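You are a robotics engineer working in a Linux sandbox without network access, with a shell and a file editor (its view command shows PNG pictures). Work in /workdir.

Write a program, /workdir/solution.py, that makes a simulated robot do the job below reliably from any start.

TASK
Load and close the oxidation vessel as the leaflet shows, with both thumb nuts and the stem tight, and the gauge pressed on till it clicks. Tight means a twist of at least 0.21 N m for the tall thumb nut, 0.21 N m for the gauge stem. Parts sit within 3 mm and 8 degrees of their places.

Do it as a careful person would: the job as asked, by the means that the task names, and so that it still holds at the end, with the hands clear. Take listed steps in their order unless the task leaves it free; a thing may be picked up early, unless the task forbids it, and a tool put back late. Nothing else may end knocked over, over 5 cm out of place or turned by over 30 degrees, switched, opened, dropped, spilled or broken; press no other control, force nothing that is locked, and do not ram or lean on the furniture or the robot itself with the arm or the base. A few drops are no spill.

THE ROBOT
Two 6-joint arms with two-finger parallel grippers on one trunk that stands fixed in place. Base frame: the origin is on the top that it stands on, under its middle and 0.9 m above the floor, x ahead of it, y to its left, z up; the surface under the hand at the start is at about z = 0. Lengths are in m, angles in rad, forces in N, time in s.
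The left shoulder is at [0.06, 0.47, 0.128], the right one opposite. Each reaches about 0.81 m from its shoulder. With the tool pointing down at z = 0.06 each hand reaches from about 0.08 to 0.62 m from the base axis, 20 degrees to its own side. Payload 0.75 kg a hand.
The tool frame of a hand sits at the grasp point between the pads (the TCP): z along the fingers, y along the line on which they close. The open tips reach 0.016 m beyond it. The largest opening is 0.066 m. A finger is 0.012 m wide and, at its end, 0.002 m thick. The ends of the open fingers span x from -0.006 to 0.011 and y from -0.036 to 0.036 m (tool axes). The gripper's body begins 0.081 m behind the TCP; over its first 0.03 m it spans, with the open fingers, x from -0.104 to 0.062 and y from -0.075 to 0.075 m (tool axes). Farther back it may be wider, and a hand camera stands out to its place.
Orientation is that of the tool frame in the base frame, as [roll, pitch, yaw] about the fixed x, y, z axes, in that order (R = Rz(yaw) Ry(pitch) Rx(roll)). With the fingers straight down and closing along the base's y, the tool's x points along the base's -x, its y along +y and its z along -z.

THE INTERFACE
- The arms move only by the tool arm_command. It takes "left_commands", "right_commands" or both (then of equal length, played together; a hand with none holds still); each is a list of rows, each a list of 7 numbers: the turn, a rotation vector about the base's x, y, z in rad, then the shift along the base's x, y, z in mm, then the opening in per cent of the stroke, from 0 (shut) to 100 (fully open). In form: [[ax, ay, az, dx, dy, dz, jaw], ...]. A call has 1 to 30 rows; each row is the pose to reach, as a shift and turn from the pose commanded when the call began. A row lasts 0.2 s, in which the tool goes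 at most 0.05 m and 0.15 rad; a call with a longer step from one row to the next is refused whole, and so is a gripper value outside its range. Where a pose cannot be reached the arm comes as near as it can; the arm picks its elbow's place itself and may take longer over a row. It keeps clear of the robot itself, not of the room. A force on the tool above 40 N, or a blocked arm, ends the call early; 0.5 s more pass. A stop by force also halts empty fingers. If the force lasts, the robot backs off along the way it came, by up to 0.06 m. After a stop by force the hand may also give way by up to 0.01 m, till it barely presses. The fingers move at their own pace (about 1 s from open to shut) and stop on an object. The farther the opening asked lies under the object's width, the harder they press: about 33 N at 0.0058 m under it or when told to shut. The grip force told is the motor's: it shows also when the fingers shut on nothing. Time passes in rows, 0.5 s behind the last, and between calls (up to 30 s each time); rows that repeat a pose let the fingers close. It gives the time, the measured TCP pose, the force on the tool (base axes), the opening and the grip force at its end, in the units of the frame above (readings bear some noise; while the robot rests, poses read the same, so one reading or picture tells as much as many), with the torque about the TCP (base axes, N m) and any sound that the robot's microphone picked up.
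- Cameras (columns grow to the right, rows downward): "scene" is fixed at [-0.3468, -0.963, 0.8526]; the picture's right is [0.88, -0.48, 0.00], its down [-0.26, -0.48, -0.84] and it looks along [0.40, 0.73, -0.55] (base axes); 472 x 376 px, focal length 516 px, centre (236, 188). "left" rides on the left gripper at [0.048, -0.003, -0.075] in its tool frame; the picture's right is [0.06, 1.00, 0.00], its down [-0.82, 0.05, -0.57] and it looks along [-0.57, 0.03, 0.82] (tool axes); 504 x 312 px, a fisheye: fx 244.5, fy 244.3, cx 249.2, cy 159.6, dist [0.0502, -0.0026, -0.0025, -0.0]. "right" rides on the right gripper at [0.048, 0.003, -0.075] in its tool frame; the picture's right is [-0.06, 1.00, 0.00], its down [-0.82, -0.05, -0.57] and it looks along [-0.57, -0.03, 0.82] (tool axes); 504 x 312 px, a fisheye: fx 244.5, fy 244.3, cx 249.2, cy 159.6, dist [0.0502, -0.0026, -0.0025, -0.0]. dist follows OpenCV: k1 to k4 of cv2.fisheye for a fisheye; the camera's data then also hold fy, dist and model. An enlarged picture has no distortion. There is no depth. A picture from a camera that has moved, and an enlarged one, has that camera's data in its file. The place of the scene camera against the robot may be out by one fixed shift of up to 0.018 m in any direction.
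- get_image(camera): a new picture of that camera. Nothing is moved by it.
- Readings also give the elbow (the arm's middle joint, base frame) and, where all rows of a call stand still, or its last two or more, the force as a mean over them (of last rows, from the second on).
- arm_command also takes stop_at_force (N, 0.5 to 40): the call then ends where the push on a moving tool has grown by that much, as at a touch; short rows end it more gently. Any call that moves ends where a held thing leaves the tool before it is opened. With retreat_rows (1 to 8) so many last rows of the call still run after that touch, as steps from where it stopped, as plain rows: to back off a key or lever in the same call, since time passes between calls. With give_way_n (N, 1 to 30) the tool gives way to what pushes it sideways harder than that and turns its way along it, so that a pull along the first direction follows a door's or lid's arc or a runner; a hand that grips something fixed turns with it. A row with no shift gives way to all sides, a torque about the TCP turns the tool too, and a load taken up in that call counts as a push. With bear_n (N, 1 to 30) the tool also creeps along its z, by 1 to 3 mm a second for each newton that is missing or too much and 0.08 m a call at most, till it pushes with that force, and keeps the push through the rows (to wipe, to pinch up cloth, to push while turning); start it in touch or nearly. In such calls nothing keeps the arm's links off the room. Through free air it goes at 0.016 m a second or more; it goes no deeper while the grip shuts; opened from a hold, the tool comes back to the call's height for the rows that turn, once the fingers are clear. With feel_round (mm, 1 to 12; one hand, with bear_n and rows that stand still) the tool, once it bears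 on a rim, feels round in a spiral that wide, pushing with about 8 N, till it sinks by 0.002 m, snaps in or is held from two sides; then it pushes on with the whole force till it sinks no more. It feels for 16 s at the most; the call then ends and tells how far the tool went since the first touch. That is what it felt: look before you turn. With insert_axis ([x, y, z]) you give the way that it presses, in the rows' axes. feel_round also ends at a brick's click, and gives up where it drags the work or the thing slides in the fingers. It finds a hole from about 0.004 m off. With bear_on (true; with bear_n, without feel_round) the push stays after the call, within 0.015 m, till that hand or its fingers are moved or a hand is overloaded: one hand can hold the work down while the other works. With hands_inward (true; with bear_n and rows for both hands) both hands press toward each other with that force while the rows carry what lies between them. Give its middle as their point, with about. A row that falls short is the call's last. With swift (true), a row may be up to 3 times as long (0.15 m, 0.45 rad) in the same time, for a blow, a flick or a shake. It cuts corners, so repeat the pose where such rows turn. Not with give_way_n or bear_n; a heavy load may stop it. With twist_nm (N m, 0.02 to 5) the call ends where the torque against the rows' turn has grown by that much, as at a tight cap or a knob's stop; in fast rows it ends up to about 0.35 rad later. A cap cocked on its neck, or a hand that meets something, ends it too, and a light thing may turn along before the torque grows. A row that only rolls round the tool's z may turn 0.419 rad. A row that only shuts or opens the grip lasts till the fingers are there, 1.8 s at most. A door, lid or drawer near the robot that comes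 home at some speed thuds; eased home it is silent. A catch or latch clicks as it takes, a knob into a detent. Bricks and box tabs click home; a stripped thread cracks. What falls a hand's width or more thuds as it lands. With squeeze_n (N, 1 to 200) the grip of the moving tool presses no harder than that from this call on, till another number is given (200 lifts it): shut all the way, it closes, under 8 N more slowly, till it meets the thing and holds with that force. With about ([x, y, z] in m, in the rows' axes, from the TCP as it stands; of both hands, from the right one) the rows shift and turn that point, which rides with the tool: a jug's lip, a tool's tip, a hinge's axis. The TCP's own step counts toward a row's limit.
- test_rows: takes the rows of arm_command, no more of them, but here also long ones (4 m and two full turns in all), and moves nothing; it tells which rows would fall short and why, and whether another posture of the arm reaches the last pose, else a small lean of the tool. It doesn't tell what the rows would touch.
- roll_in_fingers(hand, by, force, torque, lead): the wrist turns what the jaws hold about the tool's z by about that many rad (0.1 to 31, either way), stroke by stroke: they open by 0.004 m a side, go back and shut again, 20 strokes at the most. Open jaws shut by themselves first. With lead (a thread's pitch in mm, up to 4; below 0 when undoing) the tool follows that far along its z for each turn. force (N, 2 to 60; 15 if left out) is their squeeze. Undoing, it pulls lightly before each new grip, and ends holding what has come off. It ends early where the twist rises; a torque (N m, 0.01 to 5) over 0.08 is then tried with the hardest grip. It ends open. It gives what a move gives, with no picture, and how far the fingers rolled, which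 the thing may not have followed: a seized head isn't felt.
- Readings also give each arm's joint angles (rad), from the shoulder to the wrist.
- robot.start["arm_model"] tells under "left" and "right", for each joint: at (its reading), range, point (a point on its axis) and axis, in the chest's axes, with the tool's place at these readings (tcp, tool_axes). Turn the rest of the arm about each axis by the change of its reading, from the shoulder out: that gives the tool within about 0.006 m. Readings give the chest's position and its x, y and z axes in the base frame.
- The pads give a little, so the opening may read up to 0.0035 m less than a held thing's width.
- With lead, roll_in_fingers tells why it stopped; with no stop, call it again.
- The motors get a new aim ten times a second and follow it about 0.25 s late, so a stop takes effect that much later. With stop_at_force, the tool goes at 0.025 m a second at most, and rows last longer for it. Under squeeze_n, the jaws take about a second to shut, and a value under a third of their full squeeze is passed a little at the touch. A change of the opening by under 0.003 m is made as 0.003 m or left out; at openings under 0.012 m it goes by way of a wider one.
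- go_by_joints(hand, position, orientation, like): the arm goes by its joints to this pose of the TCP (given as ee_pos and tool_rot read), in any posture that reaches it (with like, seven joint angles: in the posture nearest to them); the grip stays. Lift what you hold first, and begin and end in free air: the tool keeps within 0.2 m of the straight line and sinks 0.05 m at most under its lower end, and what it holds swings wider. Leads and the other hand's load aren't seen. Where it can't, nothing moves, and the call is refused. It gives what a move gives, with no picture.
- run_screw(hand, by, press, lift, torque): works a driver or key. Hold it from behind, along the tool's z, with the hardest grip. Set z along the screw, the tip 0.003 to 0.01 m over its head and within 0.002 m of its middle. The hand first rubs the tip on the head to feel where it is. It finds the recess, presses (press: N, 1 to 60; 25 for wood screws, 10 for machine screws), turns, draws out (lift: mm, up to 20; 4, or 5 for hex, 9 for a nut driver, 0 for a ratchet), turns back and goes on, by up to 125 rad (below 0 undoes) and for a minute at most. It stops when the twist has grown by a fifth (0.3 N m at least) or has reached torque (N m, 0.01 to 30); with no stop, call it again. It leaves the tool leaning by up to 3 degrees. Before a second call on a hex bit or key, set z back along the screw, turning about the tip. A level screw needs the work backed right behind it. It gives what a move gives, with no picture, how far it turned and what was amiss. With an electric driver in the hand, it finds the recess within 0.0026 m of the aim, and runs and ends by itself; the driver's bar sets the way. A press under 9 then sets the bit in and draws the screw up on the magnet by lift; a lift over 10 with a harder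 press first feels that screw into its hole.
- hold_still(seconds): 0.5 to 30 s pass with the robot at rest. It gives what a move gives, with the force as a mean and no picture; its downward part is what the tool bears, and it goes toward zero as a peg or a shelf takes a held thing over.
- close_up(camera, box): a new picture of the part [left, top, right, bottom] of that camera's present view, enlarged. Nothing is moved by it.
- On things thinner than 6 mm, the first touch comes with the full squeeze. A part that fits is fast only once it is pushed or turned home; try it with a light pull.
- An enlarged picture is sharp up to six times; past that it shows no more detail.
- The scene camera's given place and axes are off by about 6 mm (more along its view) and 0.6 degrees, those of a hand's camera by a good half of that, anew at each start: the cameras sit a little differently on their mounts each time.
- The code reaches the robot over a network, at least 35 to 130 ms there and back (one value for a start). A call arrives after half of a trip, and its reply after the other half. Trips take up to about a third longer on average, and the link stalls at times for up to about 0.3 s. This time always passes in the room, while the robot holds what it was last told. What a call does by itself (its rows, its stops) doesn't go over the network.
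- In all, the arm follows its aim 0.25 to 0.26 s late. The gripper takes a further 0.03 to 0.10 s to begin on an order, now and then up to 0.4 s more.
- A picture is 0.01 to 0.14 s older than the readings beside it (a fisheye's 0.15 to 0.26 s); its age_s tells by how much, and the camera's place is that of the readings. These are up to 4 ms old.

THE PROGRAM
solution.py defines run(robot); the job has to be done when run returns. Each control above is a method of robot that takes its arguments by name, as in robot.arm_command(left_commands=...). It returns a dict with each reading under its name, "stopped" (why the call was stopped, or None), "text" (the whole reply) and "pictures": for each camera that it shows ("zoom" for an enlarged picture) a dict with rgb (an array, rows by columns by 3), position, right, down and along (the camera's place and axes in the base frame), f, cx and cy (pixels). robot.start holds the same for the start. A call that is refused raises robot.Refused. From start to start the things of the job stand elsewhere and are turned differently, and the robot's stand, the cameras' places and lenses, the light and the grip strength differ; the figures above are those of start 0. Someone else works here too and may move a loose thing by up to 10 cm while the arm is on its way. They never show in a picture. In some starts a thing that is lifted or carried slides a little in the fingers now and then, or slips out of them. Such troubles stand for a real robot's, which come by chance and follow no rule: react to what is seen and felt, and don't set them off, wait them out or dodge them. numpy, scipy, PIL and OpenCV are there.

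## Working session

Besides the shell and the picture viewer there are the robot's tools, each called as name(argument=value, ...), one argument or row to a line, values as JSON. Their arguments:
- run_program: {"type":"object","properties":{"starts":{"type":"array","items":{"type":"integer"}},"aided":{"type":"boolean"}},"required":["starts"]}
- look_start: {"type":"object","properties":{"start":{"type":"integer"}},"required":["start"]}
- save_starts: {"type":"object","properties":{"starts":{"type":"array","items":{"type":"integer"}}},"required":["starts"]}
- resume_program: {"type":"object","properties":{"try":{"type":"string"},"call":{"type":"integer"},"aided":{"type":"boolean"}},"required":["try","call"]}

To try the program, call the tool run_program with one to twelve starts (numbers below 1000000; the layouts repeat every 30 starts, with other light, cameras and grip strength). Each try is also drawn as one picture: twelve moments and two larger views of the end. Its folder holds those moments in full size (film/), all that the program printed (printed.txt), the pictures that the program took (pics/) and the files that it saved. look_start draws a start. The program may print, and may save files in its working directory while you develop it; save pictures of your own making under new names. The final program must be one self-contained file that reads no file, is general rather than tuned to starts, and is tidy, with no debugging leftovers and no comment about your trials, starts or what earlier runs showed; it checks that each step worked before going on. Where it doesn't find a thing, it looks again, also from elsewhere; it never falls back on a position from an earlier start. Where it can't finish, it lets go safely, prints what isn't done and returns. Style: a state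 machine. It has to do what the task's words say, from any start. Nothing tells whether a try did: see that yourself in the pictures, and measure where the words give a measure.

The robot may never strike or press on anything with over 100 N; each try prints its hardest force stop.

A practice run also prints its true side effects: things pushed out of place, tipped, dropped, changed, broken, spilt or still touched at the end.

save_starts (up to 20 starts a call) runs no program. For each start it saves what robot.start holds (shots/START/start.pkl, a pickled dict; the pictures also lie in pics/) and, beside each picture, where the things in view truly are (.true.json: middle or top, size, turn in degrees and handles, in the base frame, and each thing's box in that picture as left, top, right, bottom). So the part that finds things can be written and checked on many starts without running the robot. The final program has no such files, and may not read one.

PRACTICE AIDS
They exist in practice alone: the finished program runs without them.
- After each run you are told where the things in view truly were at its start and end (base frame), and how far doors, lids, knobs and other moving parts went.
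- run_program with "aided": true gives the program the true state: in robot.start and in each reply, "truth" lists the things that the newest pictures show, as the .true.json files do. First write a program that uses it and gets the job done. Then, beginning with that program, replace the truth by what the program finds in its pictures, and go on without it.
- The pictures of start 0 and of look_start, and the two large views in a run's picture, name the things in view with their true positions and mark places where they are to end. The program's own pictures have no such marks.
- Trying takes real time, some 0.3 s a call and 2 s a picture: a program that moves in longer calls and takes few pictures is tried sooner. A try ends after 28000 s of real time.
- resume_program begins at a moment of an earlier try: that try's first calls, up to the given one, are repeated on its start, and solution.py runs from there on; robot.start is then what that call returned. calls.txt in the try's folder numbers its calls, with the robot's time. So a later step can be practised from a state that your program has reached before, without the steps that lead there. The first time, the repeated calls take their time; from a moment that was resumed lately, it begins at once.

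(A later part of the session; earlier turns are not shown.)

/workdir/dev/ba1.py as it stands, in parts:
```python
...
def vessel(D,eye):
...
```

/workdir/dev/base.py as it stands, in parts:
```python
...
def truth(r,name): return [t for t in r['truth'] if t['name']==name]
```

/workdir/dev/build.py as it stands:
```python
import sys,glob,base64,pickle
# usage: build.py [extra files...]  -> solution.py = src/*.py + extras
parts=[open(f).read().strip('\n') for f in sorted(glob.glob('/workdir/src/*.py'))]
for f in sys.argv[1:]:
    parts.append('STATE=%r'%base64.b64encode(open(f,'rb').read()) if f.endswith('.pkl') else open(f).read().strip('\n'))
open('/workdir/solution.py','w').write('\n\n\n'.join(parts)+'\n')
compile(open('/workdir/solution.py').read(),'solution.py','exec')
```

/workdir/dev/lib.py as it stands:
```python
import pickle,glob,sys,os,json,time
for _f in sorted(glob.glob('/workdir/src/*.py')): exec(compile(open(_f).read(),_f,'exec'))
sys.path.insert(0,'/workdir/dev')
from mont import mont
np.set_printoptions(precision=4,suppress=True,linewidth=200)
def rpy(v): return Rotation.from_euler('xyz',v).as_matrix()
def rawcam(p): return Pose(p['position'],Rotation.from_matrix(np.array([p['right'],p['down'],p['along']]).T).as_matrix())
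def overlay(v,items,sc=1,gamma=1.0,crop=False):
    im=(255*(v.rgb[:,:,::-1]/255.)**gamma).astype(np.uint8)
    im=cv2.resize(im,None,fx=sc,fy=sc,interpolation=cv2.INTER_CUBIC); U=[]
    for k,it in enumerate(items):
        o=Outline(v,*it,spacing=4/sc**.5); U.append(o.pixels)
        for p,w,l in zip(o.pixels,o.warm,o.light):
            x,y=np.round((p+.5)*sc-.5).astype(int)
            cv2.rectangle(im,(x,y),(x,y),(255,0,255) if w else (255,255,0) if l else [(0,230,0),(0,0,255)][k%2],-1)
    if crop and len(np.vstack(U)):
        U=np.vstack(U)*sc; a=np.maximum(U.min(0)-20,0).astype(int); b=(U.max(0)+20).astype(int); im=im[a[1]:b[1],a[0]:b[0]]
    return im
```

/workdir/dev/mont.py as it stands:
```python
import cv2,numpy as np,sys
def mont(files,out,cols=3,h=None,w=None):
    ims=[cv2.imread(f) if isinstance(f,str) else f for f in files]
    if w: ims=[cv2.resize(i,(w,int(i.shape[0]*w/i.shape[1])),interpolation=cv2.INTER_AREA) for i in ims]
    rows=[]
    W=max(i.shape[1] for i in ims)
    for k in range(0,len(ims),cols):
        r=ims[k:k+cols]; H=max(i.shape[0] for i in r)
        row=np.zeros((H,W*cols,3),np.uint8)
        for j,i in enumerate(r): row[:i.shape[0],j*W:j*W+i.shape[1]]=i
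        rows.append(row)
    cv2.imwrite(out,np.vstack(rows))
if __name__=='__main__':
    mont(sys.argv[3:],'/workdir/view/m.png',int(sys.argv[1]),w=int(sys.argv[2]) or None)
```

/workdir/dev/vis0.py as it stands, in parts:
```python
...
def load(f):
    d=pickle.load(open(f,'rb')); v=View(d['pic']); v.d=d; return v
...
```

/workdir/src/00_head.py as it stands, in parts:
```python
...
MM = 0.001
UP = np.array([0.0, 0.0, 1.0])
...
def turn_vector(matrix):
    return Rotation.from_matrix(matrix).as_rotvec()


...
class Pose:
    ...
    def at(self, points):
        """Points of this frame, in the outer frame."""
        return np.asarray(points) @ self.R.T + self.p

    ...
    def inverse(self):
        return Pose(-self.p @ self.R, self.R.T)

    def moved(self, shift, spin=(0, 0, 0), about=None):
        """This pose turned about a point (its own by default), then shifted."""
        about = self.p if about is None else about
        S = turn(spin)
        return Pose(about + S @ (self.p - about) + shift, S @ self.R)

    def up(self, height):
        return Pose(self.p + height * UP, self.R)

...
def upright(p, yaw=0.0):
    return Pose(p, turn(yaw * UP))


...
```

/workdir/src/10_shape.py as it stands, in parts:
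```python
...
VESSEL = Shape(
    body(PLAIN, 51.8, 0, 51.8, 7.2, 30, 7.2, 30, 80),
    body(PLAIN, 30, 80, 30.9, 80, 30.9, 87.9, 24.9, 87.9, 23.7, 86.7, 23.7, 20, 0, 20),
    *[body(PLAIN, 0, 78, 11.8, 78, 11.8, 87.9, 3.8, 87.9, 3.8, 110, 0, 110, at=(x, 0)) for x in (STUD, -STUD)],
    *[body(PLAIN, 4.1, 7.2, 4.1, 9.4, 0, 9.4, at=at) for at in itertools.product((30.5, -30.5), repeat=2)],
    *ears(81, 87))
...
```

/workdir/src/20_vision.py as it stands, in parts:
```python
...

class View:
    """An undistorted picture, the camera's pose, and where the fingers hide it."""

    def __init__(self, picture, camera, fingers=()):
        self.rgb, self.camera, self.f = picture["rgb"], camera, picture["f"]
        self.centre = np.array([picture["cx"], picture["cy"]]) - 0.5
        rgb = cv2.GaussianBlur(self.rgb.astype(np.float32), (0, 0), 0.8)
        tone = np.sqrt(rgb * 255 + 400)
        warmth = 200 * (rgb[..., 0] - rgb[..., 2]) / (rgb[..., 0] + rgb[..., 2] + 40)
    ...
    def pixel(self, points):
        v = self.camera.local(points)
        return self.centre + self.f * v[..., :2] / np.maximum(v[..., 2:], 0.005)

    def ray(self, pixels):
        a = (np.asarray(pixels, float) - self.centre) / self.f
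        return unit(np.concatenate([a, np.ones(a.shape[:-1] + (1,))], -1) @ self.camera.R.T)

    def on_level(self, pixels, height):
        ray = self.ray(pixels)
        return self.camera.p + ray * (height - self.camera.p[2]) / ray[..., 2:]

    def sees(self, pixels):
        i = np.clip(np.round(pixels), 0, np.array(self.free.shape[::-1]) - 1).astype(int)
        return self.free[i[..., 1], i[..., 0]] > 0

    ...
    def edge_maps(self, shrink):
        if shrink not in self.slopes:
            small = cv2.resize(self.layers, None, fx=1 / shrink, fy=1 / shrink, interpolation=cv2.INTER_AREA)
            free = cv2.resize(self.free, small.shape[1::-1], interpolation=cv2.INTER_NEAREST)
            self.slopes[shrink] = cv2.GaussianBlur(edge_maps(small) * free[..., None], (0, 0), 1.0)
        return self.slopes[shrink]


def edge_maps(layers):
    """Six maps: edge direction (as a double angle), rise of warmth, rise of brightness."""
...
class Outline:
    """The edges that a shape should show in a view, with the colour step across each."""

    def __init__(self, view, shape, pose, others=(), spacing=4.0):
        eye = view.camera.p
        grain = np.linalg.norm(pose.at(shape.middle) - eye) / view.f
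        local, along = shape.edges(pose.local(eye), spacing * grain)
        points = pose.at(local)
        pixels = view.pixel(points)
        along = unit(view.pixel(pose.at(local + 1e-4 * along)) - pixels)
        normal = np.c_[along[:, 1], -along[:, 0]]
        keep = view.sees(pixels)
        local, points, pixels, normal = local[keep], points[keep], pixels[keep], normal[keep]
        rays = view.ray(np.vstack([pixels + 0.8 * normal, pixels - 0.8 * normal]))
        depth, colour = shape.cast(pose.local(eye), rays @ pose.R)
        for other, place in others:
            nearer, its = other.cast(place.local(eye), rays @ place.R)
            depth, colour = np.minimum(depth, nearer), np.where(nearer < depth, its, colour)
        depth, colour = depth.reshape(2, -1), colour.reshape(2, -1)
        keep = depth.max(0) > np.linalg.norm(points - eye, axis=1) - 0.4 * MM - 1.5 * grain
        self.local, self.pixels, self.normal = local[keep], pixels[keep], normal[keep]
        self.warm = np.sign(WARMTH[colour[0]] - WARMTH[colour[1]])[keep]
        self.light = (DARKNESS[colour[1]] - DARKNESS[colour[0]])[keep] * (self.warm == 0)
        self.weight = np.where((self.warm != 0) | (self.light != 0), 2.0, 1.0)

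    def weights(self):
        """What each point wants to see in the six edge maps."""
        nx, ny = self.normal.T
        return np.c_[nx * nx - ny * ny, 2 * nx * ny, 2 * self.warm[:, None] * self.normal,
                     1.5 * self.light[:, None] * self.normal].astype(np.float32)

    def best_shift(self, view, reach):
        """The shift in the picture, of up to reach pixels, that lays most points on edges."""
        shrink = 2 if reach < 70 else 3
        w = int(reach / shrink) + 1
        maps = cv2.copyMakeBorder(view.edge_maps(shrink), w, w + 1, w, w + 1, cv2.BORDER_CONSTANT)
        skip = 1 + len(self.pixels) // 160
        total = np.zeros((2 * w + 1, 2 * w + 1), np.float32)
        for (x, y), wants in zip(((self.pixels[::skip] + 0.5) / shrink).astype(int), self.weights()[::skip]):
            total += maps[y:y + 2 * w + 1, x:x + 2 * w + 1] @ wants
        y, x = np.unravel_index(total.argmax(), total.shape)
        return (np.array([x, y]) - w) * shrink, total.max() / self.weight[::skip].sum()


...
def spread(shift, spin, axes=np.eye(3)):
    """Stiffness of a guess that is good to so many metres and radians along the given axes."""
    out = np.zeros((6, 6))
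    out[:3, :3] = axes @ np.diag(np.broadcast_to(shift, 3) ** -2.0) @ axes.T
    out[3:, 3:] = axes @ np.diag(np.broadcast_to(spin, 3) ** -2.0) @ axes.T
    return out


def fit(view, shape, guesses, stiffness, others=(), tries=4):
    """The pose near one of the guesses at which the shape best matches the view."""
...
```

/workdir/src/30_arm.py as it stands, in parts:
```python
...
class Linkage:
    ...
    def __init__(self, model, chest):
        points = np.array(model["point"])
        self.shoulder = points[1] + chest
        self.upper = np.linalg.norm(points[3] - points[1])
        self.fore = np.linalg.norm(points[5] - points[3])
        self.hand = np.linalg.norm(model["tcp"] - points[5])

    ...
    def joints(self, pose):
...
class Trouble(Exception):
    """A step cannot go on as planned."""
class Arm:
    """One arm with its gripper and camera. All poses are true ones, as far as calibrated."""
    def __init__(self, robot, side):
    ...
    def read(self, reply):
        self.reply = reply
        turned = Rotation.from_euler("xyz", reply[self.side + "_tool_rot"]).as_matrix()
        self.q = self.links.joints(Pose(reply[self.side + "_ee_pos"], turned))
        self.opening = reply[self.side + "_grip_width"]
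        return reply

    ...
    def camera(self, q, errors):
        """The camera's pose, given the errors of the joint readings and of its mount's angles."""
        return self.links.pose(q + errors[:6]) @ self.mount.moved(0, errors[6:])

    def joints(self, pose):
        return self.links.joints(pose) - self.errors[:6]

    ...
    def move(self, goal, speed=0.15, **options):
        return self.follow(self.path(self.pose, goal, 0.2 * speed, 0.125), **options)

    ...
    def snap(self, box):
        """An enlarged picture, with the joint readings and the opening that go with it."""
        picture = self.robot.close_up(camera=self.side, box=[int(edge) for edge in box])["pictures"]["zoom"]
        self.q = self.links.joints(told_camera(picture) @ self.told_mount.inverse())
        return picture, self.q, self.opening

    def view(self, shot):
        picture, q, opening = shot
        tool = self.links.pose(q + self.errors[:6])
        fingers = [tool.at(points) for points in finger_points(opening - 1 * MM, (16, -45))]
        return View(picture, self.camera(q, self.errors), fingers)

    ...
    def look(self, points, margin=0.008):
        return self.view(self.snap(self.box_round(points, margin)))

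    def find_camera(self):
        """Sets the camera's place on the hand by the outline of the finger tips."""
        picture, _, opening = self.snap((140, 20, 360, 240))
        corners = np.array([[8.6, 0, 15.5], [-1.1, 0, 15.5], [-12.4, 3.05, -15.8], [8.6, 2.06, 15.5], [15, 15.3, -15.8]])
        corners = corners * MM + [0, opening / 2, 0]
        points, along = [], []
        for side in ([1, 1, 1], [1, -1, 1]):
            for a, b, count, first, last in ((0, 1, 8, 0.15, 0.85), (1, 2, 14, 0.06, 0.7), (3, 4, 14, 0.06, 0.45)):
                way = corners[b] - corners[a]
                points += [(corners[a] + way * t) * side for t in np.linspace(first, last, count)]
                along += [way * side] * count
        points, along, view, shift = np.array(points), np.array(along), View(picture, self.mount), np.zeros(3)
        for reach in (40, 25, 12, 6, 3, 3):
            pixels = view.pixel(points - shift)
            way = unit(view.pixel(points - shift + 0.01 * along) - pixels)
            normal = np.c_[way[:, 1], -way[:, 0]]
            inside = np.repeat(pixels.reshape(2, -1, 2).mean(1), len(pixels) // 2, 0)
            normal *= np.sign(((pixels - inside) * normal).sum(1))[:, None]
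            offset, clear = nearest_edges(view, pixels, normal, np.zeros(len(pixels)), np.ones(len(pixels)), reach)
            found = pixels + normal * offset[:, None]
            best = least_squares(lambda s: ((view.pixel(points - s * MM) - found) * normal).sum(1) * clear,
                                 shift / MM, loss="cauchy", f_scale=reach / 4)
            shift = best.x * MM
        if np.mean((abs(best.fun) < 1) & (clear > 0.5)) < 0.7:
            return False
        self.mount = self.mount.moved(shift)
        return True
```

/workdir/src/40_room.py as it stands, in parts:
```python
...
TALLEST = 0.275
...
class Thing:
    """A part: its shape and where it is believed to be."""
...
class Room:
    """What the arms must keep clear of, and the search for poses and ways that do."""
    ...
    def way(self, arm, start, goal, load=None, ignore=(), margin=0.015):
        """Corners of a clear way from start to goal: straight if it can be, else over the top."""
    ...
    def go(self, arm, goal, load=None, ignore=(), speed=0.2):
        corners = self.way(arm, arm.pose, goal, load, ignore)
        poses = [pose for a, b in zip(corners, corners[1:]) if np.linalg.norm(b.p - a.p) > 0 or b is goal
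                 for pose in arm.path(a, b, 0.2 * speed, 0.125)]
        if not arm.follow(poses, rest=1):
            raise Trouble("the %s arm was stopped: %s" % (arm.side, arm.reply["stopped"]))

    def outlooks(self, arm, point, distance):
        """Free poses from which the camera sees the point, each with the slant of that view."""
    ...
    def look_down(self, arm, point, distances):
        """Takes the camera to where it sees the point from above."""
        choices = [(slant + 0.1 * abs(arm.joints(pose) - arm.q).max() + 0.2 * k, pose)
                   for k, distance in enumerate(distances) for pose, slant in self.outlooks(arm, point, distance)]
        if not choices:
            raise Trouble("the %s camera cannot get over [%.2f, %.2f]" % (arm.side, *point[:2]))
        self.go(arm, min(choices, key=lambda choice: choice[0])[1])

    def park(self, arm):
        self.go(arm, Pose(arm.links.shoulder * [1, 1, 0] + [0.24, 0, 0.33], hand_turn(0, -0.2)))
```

View /workdir/view/m.png

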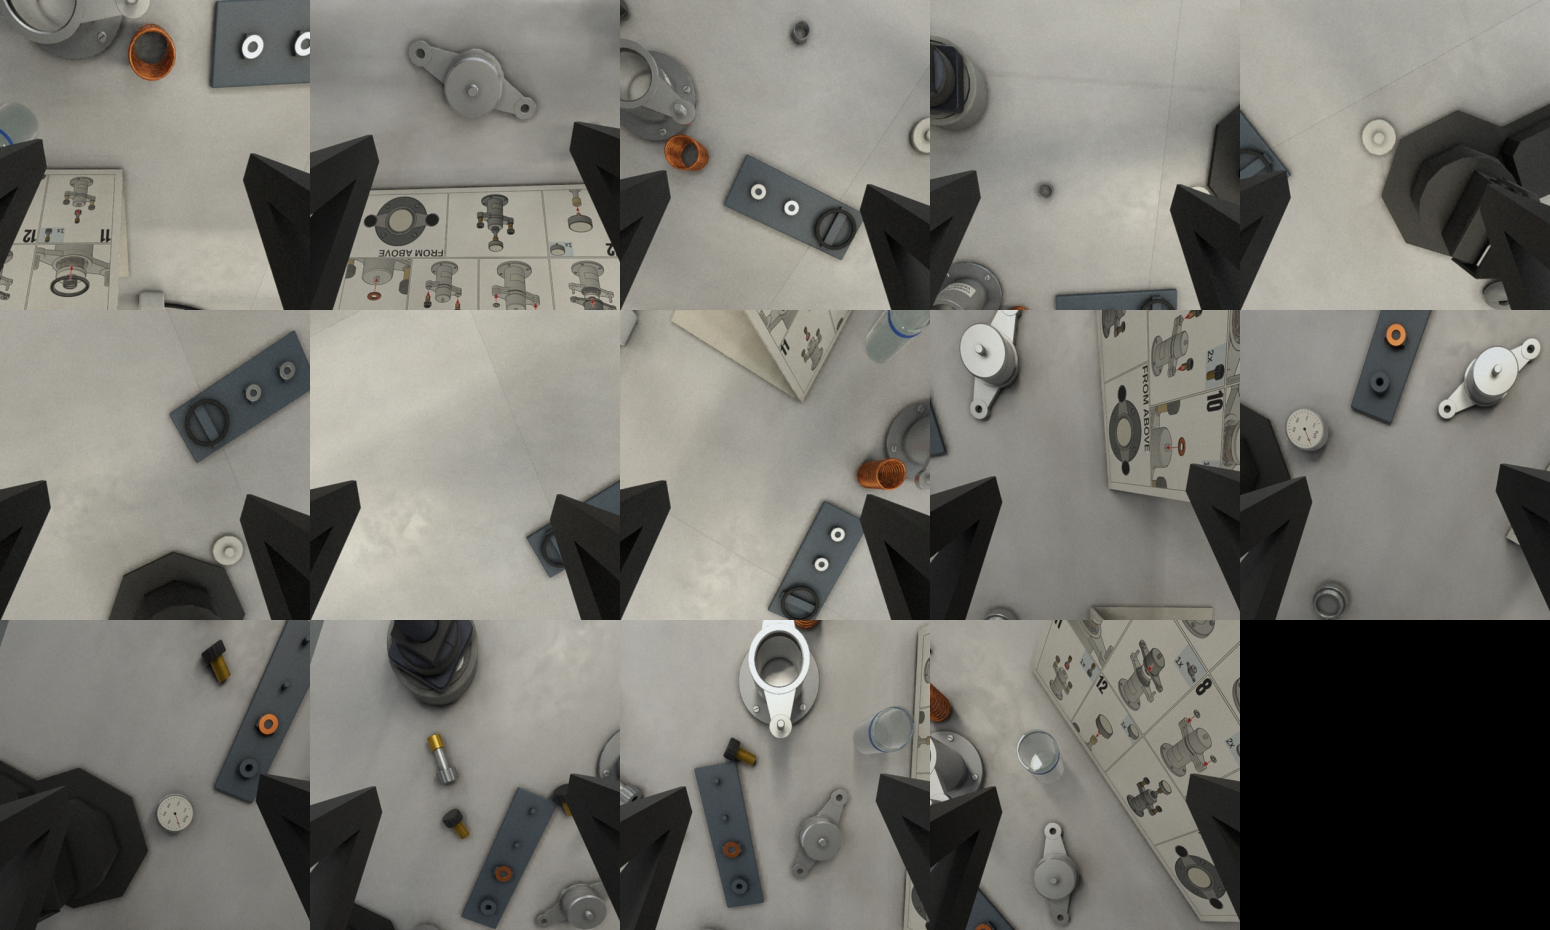

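```bash
cd /workdir; python - <<'E'
s=open('src/30_arm.py').read()
s=s.replace('''    def find_camera(self):
        """Sets the camera's place on the hand by the outline of the finger tips."""
        picture, _, opening = self.snap((140, 20, 360, 240))
''','''    def find_camera(self, shots):
        """Sets the camera's place on the hand by the outline of the finger tips, which all shots share."""
        picture, _, opening = shots[0]
        picture = dict(picture, rgb=np.percentile([shot[0]["rgb"] for shot in shots], 75, axis=0))
''').replace('''        if np.mean((abs(best.fun) < 1) & (clear > 0.5)) < 0.7:
            return False
        self.mount = self.mount.moved(shift)
        return True
''','''        if np.mean((abs(best.fun) < 1.5) & (clear > 0.5)) < 0.6:
            raise Trouble("the %s camera does not show the finger tips" % self.side)
        self.mount = self.mount.moved(shift)
''')
open('src/30_arm.py','w').write(s)
E
cat > src/50_survey.py <<'E'
# ------------------------------------------------------------------ survey

WIDE = (130, 0, 370, 240)


def search(view, shape, rests, stiffness, places=None, keep=3):
    """Fits of a shape, in any of its resting poses, anywhere in the view or near the given pixels."""
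    if places is None:
        places = np.array(list(itertools.product(range(42, 504, 84), repeat=2)), float)
    starts = []
    for place, rest in itertools.product(places, rests):
        middle = rest.at(shape.middle)
        if view.ray(place)[2] < -0.4:
            pose = rest.moved(view.on_level(place, middle[2]) - middle)
            seen = Outline(view, shape, pose, (), 7.0, margin=44)
            if len(seen.pixels) >= 10:
                shift, score = seen.best_shift(view, 44)
                starts.append((score, rest.moved(view.on_level(place + shift, middle[2]) - middle)))
    starts.sort(key=lambda start: -start[0])
    chosen = []
    for score, pose in starts:
        if len(chosen) < keep and all(np.linalg.norm(pose.at(shape.middle) - other.at(shape.middle)) > 0.02
                                      for other in chosen):
            chosen.append(pose)
    return [fit(view, shape, [rest.moved((pose.at(shape.middle) - rest.at(shape.middle)) * [1, 1, 0]) for rest in rests],
                stiffness, tries=2) for pose in chosen]


def calibrate(sightings, arms, vessel):
    """Sets the arms' errors so that all sightings agree on one upright vessel; gives its pose."""
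    top = [0, 0, 0.07]
    doubt = np.tile([0.03, 0.02, 0.02, 0.05, 0.05, 0.05, 0.006, 0.006, 0.006], len(arms))

    def misses(x):
        place, errors = upright([x[0], x[1], 0], x[2]), dict(zip(arms, x[3:].reshape(-1, 9)))
        out = [x[3:] / doubt]
        for arm, q, seen in sightings:
            pose = arm.camera(q, errors[arm]) @ seen
            out += [(pose.at(top) - place.at(top)) / MM, turn_vector(pose.R @ place.R.T) / 0.008]
        return np.concatenate(out)

    x = least_squares(misses, np.r_[vessel.p[:2], vessel.yaw, np.ravel([arm.errors for arm in arms])],
                      loss="soft_l1", x_scale=0.01).x
    for arm, errors in zip(arms, x[3:].reshape(-1, 9)):
        arm.errors = errors
    return upright([x[0], x[1], 0], x[2])
E
python - <<'E'
s=open('/workdir/src/20_vision.py').read()
s=s.replace("def __init__(self, view, shape, pose, others=(), spacing=4.0):","def __init__(self, view, shape, pose, others=(), spacing=4.0, margin=0):")
s=s.replace("        keep = view.sees(pixels)\n","        keep = (abs(pixels - 252) < 252 + margin).all(1) if margin else view.sees(pixels)\n")
s=s.replace('''        maps = cv2.copyMakeBorder(view.edge_maps(shrink), w, w + 1, w, w + 1, cv2.BORDER_CONSTANT)
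''','''        maps = view.edge_maps(shrink)
''').replace('''        for (x, y), wants in zip(((self.pixels[::skip] + 0.5) / shrink).astype(int), self.weights()[::skip]):
''','''        corners = np.floor((self.pixels[::skip] + 0.5) / shrink).astype(int) + BORDER - w
        for (x, y), wants in zip(corners, self.weights()[::skip]):
''').replace('''            self.slopes[shrink] = cv2.GaussianBlur(edge_maps(small) * free[..., None], (0, 0), 1.0)
''','''            maps = cv2.GaussianBlur(edge_maps(small) * free[..., None], (0, 0), 1.0)
            self.slopes[shrink] = cv2.copyMakeBorder(maps, *[BORDER] * 4, cv2.BORDER_CONSTANT)
''').replace('''class View:''','''BORDER = 56


class View:''')
open('/workdir/src/20_vision.py','w').write(s)
E
cat >> dev/lib.py <<'E'
def load_survey(d):
    X=pickle.load(open(d+'/survey.pkl','rb')); S,M,shots=X[:3]
    class R: start=S
    arms={s:Arm(R,s) for s in('left','right')}
    for s,a in arms.items(): a.find_camera([sh for t,sh in shots if t==s])
    if len(X)>3:
        for s,a in arms.items(): a.errors=X[3][s]
    return S,arms,shots,X[4:]
E
python - <<'E'
exec(open('/workdir/dev/lib.py').read())
S,arms,shots,_=load_survey('/workdir/runs/012_start2')
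print([a.mount.p for a in arms.values()])
for s,sh in shots:
    v=arms[s].view(sh); t=time.time()
    F=search(v,VESSEL,[upright([0,0,0],a) for a in np.arange(6)*np.pi/6],spread(.012,(.05,.05,.2)),keep=1)
    print(s,[(f.pose.p,round(f.pose.yaw,2),round(f.quality,2),f.count) for f in F],round(time.time()-t,1))
E
```

```text
[array([ 0.0476, -0.0001, -0.0705]), array([ 0.0444, -0.0006, -0.0759])]
left [(array([ 0.2929,  0.0208, -0.0002]), np.float64(1.57), np.float64(0.58), 379)] 0.7
left [(array([0.0046, 0.0009, 0.005 ]), np.float64(0.01), np.float64(0.38), 250)] 0.7
left [(array([0.0847, 0.4166, 0.0155]), np.float64(0.53), np.float64(0.14), 544)] 0.7
left [(array([ 0.3106,  0.3305, -0.0213]), np.float64(1.59), np.float64(0.18), 522)] 0.8
left [(array([ 0.331 ,  0.3283, -0.0009]), np.float64(0.04), np.float64(0.19), 269)] 0.7
left [(array([ 0.3285,  0.2929, -0.0087]), np.float64(2.12), np.float64(0.24), 425)] 0.7
right [(array([ 0.3587, -0.1667, -0.0083]), np.float64(1.54), np.float64(0.16), 418)] 0.7
right [(array([ 0.3607, -0.1782, -0.0055]), np.float64(1.05), np.float64(0.26), 474)] 0.7
right [(array([ 0.1622, -0.3251, -0.0138]), np.float64(1.08), np.float64(0.14), 533)] 0.7
right [(array([-0.0164,  0.0308,  0.0013]), np.float64(1.58), np.float64(0.3), 377)] 0.7
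right [(array([0.2879, 0.0473, 0.0156]), np.float64(1.54), np.float64(0.61), 465)] 0.7
right [(array([ 0.3491, -0.1602, -0.017 ]), np.float64(1.05), np.float64(0.22), 482)] 0.8
```

```bash
cd /workdir
cat > src/60_job.py <<'E'
# --------------------------------------------------------------------- job

SURVEY = {"left": [(0.28, 0.14), (0.08, 0.17), (0.16, 0.38), (0.33, 0.42), (0.5, 0.38), (0.46, 0.15)],
          "right": [(0.48, -0.29), (0.3, -0.3), (0.12, -0.29), (0.08, -0.06), (0.28, -0.04), (0.46, -0.06)]}


def turned(count, span=2 * np.pi, height=0.0):
    return [upright([0, 0, height], span * k / count) for k in range(count)]


class Job:
    def __init__(self, robot):
        self.arms = [Arm(robot, side) for side in SURVEY]
        self.room = Room()
        self.vessel = Thing("vessel", VESSEL)
        self.shots, self.sightings = [], []
        self.busy = None

    def use(self, arm):
        """Takes the other arm out of the way."""
        for other in self.arms:
            if other is not arm and self.busy in (None, other):
                self.room.park(other)
        self.busy = arm
        return arm

    def survey(self):
        for arm in self.arms:
            arm.move(arm.pose.up(max(TALLEST + 0.055 - arm.pose.p[2], 0)))
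        for arm in self.arms:
            self.use(arm)
            shots = []
            for x, y in SURVEY[arm.side]:
                self.room.look_down(arm, np.array([x, y, 0]), (0.42, 0.48, 0.55))
                shots.append(arm.snap(WIDE))
            arm.find_camera(shots)
            self.shots += [(arm, shot) for shot in shots]

    def calibrate(self):
        rough = spread(0.012, (0.05, 0.05, 0.2))
        fits = [found for arm, shot in self.shots for found in search(arm.view(shot), VESSEL, turned(6, np.pi), rough, keep=1)
                if np.linalg.norm(found.pose.p[:2]) > 0.12]
        self.vessel.pose = max(fits, key=lambda found: found.quality * min(found.count, 400)).pose
        for arm in self.arms[::-1]:
            self.use(arm)
            point = self.vessel.pose.p * [1, 1, 0] + 0.06 * UP
            poses = [pose for distance in (0.33, 0.39, 0.46) for pose, slant in self.room.outlooks(arm, point, distance)
                     if slant < 0.75]
            angles = np.array([arm.joints(pose) for pose in poses]) * [2, 2, 2, 2, 2, 1]
            chosen = [np.linalg.norm(angles - angles.mean(0), axis=1).argmin()]
            while len(chosen) < 6:
                chosen.append(np.linalg.norm(angles[:, None] - angles[chosen], axis=2).min(1).argmax())
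            seen = 0
            for k in chosen[:1] + sorted(chosen[1:], key=lambda k: angles[k, 5]):
                self.room.go(arm, poses[k])
                view = arm.look(self.vessel.skin, 0.03 if seen else 0.05)
                found = fit(view, VESSEL, [self.vessel.pose], spread(0.012 if seen else 0.02, 0.05), tries=6)
                if found.quality > 0.4:
                    seen += 1
                    self.sightings.append((arm, arm.q, view.camera.inverse() @ found.pose))
                    self.vessel.pose = calibrate(self.sightings, self.arms, self.vessel.pose)
            if seen < 3:
                raise Trouble("the %s camera does not find the vessel" % arm.side)
        self.room.things.append(self.vessel)
E
cat > exp/hooks.py <<'E'
import pickle,base64,time,os
np.set_printoptions(precision=4,suppress=True,linewidth=200)
DEV=dict(n=0,fits=[],calls=0,log=open('log.txt','w'),robot=None)
def log(*a): print('[%d]'%DEV['calls'],*a,file=DEV['log'],flush=True)
class Spy:
    def __init__(s,robot): s.robot=robot; s.start=robot.start; s.Refused=robot.Refused; s.truth={}; s.note(robot.start)
    def note(s,r):
        seen={}
        for t in r.get('truth',[]): seen.setdefault(t['name'],[]).append(t)
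        s.truth.update(seen); s.latest=seen
    def __getattr__(s,name):
        def call(**k):
            r=getattr(s.robot,name)(**k); DEV['calls']+=1; s.note(r)
            if r.get('stopped'): log('STOP',name,r['stopped'])
            for key,val in r.items():
                if 'reach' in key or 'sound' in key or 'heard' in key or 'short' in key: log('NOTE',name,key,val)
            return r
        return call
    def __getstate__(s): return {}
    def __setstate__(s,d): pass
def shape_name(shape): return next((k for k,v in globals().items() if v is shape),'mix')
_fit=fit
def fit(view,shape,guesses,stiffness,others=(),tries=4):
    f=_fit(view,shape,guesses,stiffness,others,tries)
    if tries>2:
        DEV['n']+=1; nm='f%03d_%s'%(DEV['n'],shape_name(shape)); os.makedirs('fits',exist_ok=True)
        g=min(guesses,key=lambda g:np.linalg.norm(turn_vector(f.pose.R@g.R.T)))
        log(nm,'q %.2f n %d'%(f.quality,f.count),'p',np.round(f.pose.p*1000,1),'d',np.round((f.pose.at(shape.middle)-g.at(shape.middle))*1000,1),'lean %.1f'%np.degrees(f.pose.lean))
        P=lambda p:(p.p,p.R)
        pickle.dump(dict(png=cv2.imencode('.png',view.rgb)[1],f=view.f,centre=view.centre,free=np.packbits(view.free),camera=P(view.camera),shape=shape_name(shape),bodies=shape.bodies,guesses=[P(g) for g in guesses],stiffness=stiffness,others=[(o.bodies,P(p)) for o,p in others],pose=P(f.pose),quality=f.quality,truth=getattr(DEV['robot'],'latest',None)),open('fits/%s.pkl'%nm,'wb'))
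    return f
def spy(robot): DEV['robot']=Spy(robot); return DEV['robot']
E
cat > exp/e3.py <<'E'
def run(robot):
    r=spy(robot); job=Job(r); t=time.process_time()
    try:
        job.survey(); job.calibrate()
    except Trouble as e: print('TROUBLE',e)
    log('cpu',time.process_time()-t,'vessel',job.vessel.pose.p,job.vessel.pose.yaw,[np.degrees(a.errors).round(1) for a in job.arms])
    pickle.dump((robot.start,None,[(a.side,s) for a,s in job.shots],{a.side:a.errors for a in job.arms},(job.vessel.pose.p,job.vessel.pose.R),r.truth,[(a.side,q,s.p,s.R) for a,q,s in job.sightings]),open('survey.pkl','wb'))
E
python dev/build.py exp/hooks.py exp/e3.py
```

```text
(no output)
```

run_program(
  starts=[4],
  aided=true,
)

```text
start 4: the program ran to its end; ended at 112 s after 59 calls; force stops 0; side effects: none; picture: runs/013_start4/film.png
truly, at the start (base frame, m): glass liner middle [0.443, 0.158, 0.042], turned 153.0 degrees; copper coil middle [0.55, 0.285, 0.037], turned 124.0 degrees; white liner cover middle [0.388, -0.012, 0.009], turned 159.0 degrees; hold-down spring middle [0.171, 0.017, 0.008], turned -180.0 degrees; black seal ring middle [0.23, 0.248, 0.018], turned -77.0 degrees; steel vessel head middle [0.322, -0.268, 0.025], turned -73.0 degrees; steel washer middle [0.246, 0.18, 0.017], turned -77.0 degrees; steel washer middle [0.257, 0.132, 0.017], turned -77.0 degrees; copper gasket middle [0.137, -0.175, 0.017], turned -67.0 degrees; tall thumb nut middle [0.097, 0.147, 0.012], turned -173.0 degrees; tall thumb nut middle [0.221, -0.314, 0.014], turned -167.0 degrees; gauge stem middle [0.396, -0.092, 0.012], turned 53.0 degrees; pressure gauge middle [0.328, -0.105, 0.02], turned -115.0 degrees; rib board middle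 [0.244, 0.19, 0.008], turned -77.0 degrees; peg board middle [0.132, -0.164, 0.011], turned -67.0 degrees; leaflet middle [0.586, -0.168, 0.133], turned -79.0 degrees
truly, at the end (base frame, m): glass liner middle [0.443, 0.158, 0.042], turned 153.0 degrees; copper coil middle [0.55, 0.285, 0.037], turned 124.0 degrees; white liner cover middle [0.388, -0.012, 0.009], turned 159.0 degrees; hold-down spring middle [0.171, 0.017, 0.008], turned -180.0 degrees; black seal ring middle [0.23, 0.248, 0.018], turned -77.0 degrees; steel vessel head middle [0.322, -0.268, 0.025], turned -73.0 degrees; steel washer middle [0.246, 0.18, 0.017], turned -77.0 degrees; steel washer middle [0.257, 0.132, 0.017], turned -77.0 degrees; copper gasket middle [0.137, -0.175, 0.017], turned -67.0 degrees; tall thumb nut middle [0.097, 0.147, 0.012], turned -173.0 degrees; tall thumb nut middle [0.221, -0.314, 0.014], turned -167.0 degrees; gauge stem middle [0.396, -0.092, 0.012], turned 53.0 degrees; pressure gauge middle [0.328, -0.105, 0.02], turned -115.0 degrees; steel ball pot middle [0.307, -0.602, 0.016], turned -78.0 degrees; rib board middle [0.244, 0.19, 0.008], turned -77.0 degrees; black ball cup middle [0.2, -0.6, 0.006], turned -90.0 degrees
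```

```bash
cd /workdir; cat runs/013_start4/log.txt
```

```text
[2] NOTE arm_command right hand out of reach, approached as far as the arm can row 2 (row 2: joint 5 at its end (1 is at the shoulder); short by 0.029 m and 0.017 rad)
[31] f001_VESSEL q 0.68 n 688 p [315.6   4.1   1.4] d [ 8.1 -3.1 10.3] lean 3.1
[34] f002_VESSEL q 0.71 n 935 p [289.3  38.2   6. ] d [-4.  11.6  6. ] lean 1.9
[36] f003_VESSEL q 0.72 n 958 p [281.9  29.6  -0.2] d [ 1.  -2.3 -0.2] lean 0.2
[38] f004_VESSEL q 0.70 n 921 p [280.5  26.1  -3.5] d [ 1.1 -3.3 -3.5] lean 0.7
[41] f005_VESSEL q 0.69 n 801 p [276.9  28.9  -2.4] d [ 0.5  0.7 -2.4] lean 0.4
[43] f006_VESSEL q 0.70 n 720 p [275.5  28.   -1.8] d [ 0.1 -0.3 -1.8] lean 0.4
[46] f007_VESSEL q 0.55 n 638 p [314.1  26.9   3.3] d [37.  -1.6  3.3] lean 2.1
[49] f008_VESSEL q 0.57 n 714 p [276.4  21.1  -0.2] d [-8.4 -3.6 -0.2] lean 1.7
[51] f009_VESSEL q 0.53 n 924 p [291.6  19.9   1.2] d [ 1.3 -1.4  1.2] lean 0.5
[53] f010_VESSEL q 0.60 n 853 p [291.1  21.2   0.6] d [-0.1  0.7  0.6] lean 0.1
[57] f011_VESSEL q 0.53 n 815 p [291.2  20.4  -1.3] d [ 0.1 -0.5 -1.3] lean 0.5
[59] f012_VESSEL q 0.59 n 892 p [289.   21.4   0.2] d [-1.4  0.5  0.2] lean 0.2
[59] cpu 14.172581390000001 vessel [0.2905 0.0208 0.    ] 1.5778840503475233 [array([ 1.3,  0.1, -0.1, -2.9,  0.7,  2.3, -0. , -0.1,  0. ]), array([-1.8,  0.1,  0.5,  4.4, -0.5, -2.1,  0.3, -0.2, -0. ])]
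```

```bash
cd /workdir; python - <<'E'
exec(open('/workdir/dev/lib.py').read())
S,arms,shots,X=load_survey('/workdir/runs/013_start4')
t=X[1]['leaflet'][0]; print(t)
L=upright([*t['centre'][:2],0],np.radians(t['yaw']))
ims=[]
for s,sh in shots:
    v=arms[s].view(sh); im=v.rgb[:,:,::-1].copy()
    for a,b in (([-.21,-.0965,0],[.21,-.0965,0]),([-.21,-.0965,0],[-.21,0,.265]),([.21,-.0965,0],[.21,0,.265])):
        P=L.at(np.linspace(a,b,40))
        for p in v.pixel(P): cv2.circle(im,tuple(np.clip(p,-99,999).astype(int).tolist()),1,(0,0,255),-1)
    for n,T in X[1].items():
        for t in T:
            cv2.circle(im,tuple(np.clip(v.pixel(np.array(t['centre'])),-99,999).astype(int).tolist()),2,(0,255,0),-1)
    ims.append(im)
mont([ims[k] for k in(0,4,5,6,7,10,11,3)],'/workdir/view/m.png',4,w=390)
E
```

```text
{'name': 'leaflet', 'centre': [0.586, -0.168, 0.133], 'size': [0.42, 0.193, 0.265], 'yaw': -79.0, 'tilt': 0, 'foot_top_z': [0.0, 0.265]}
```

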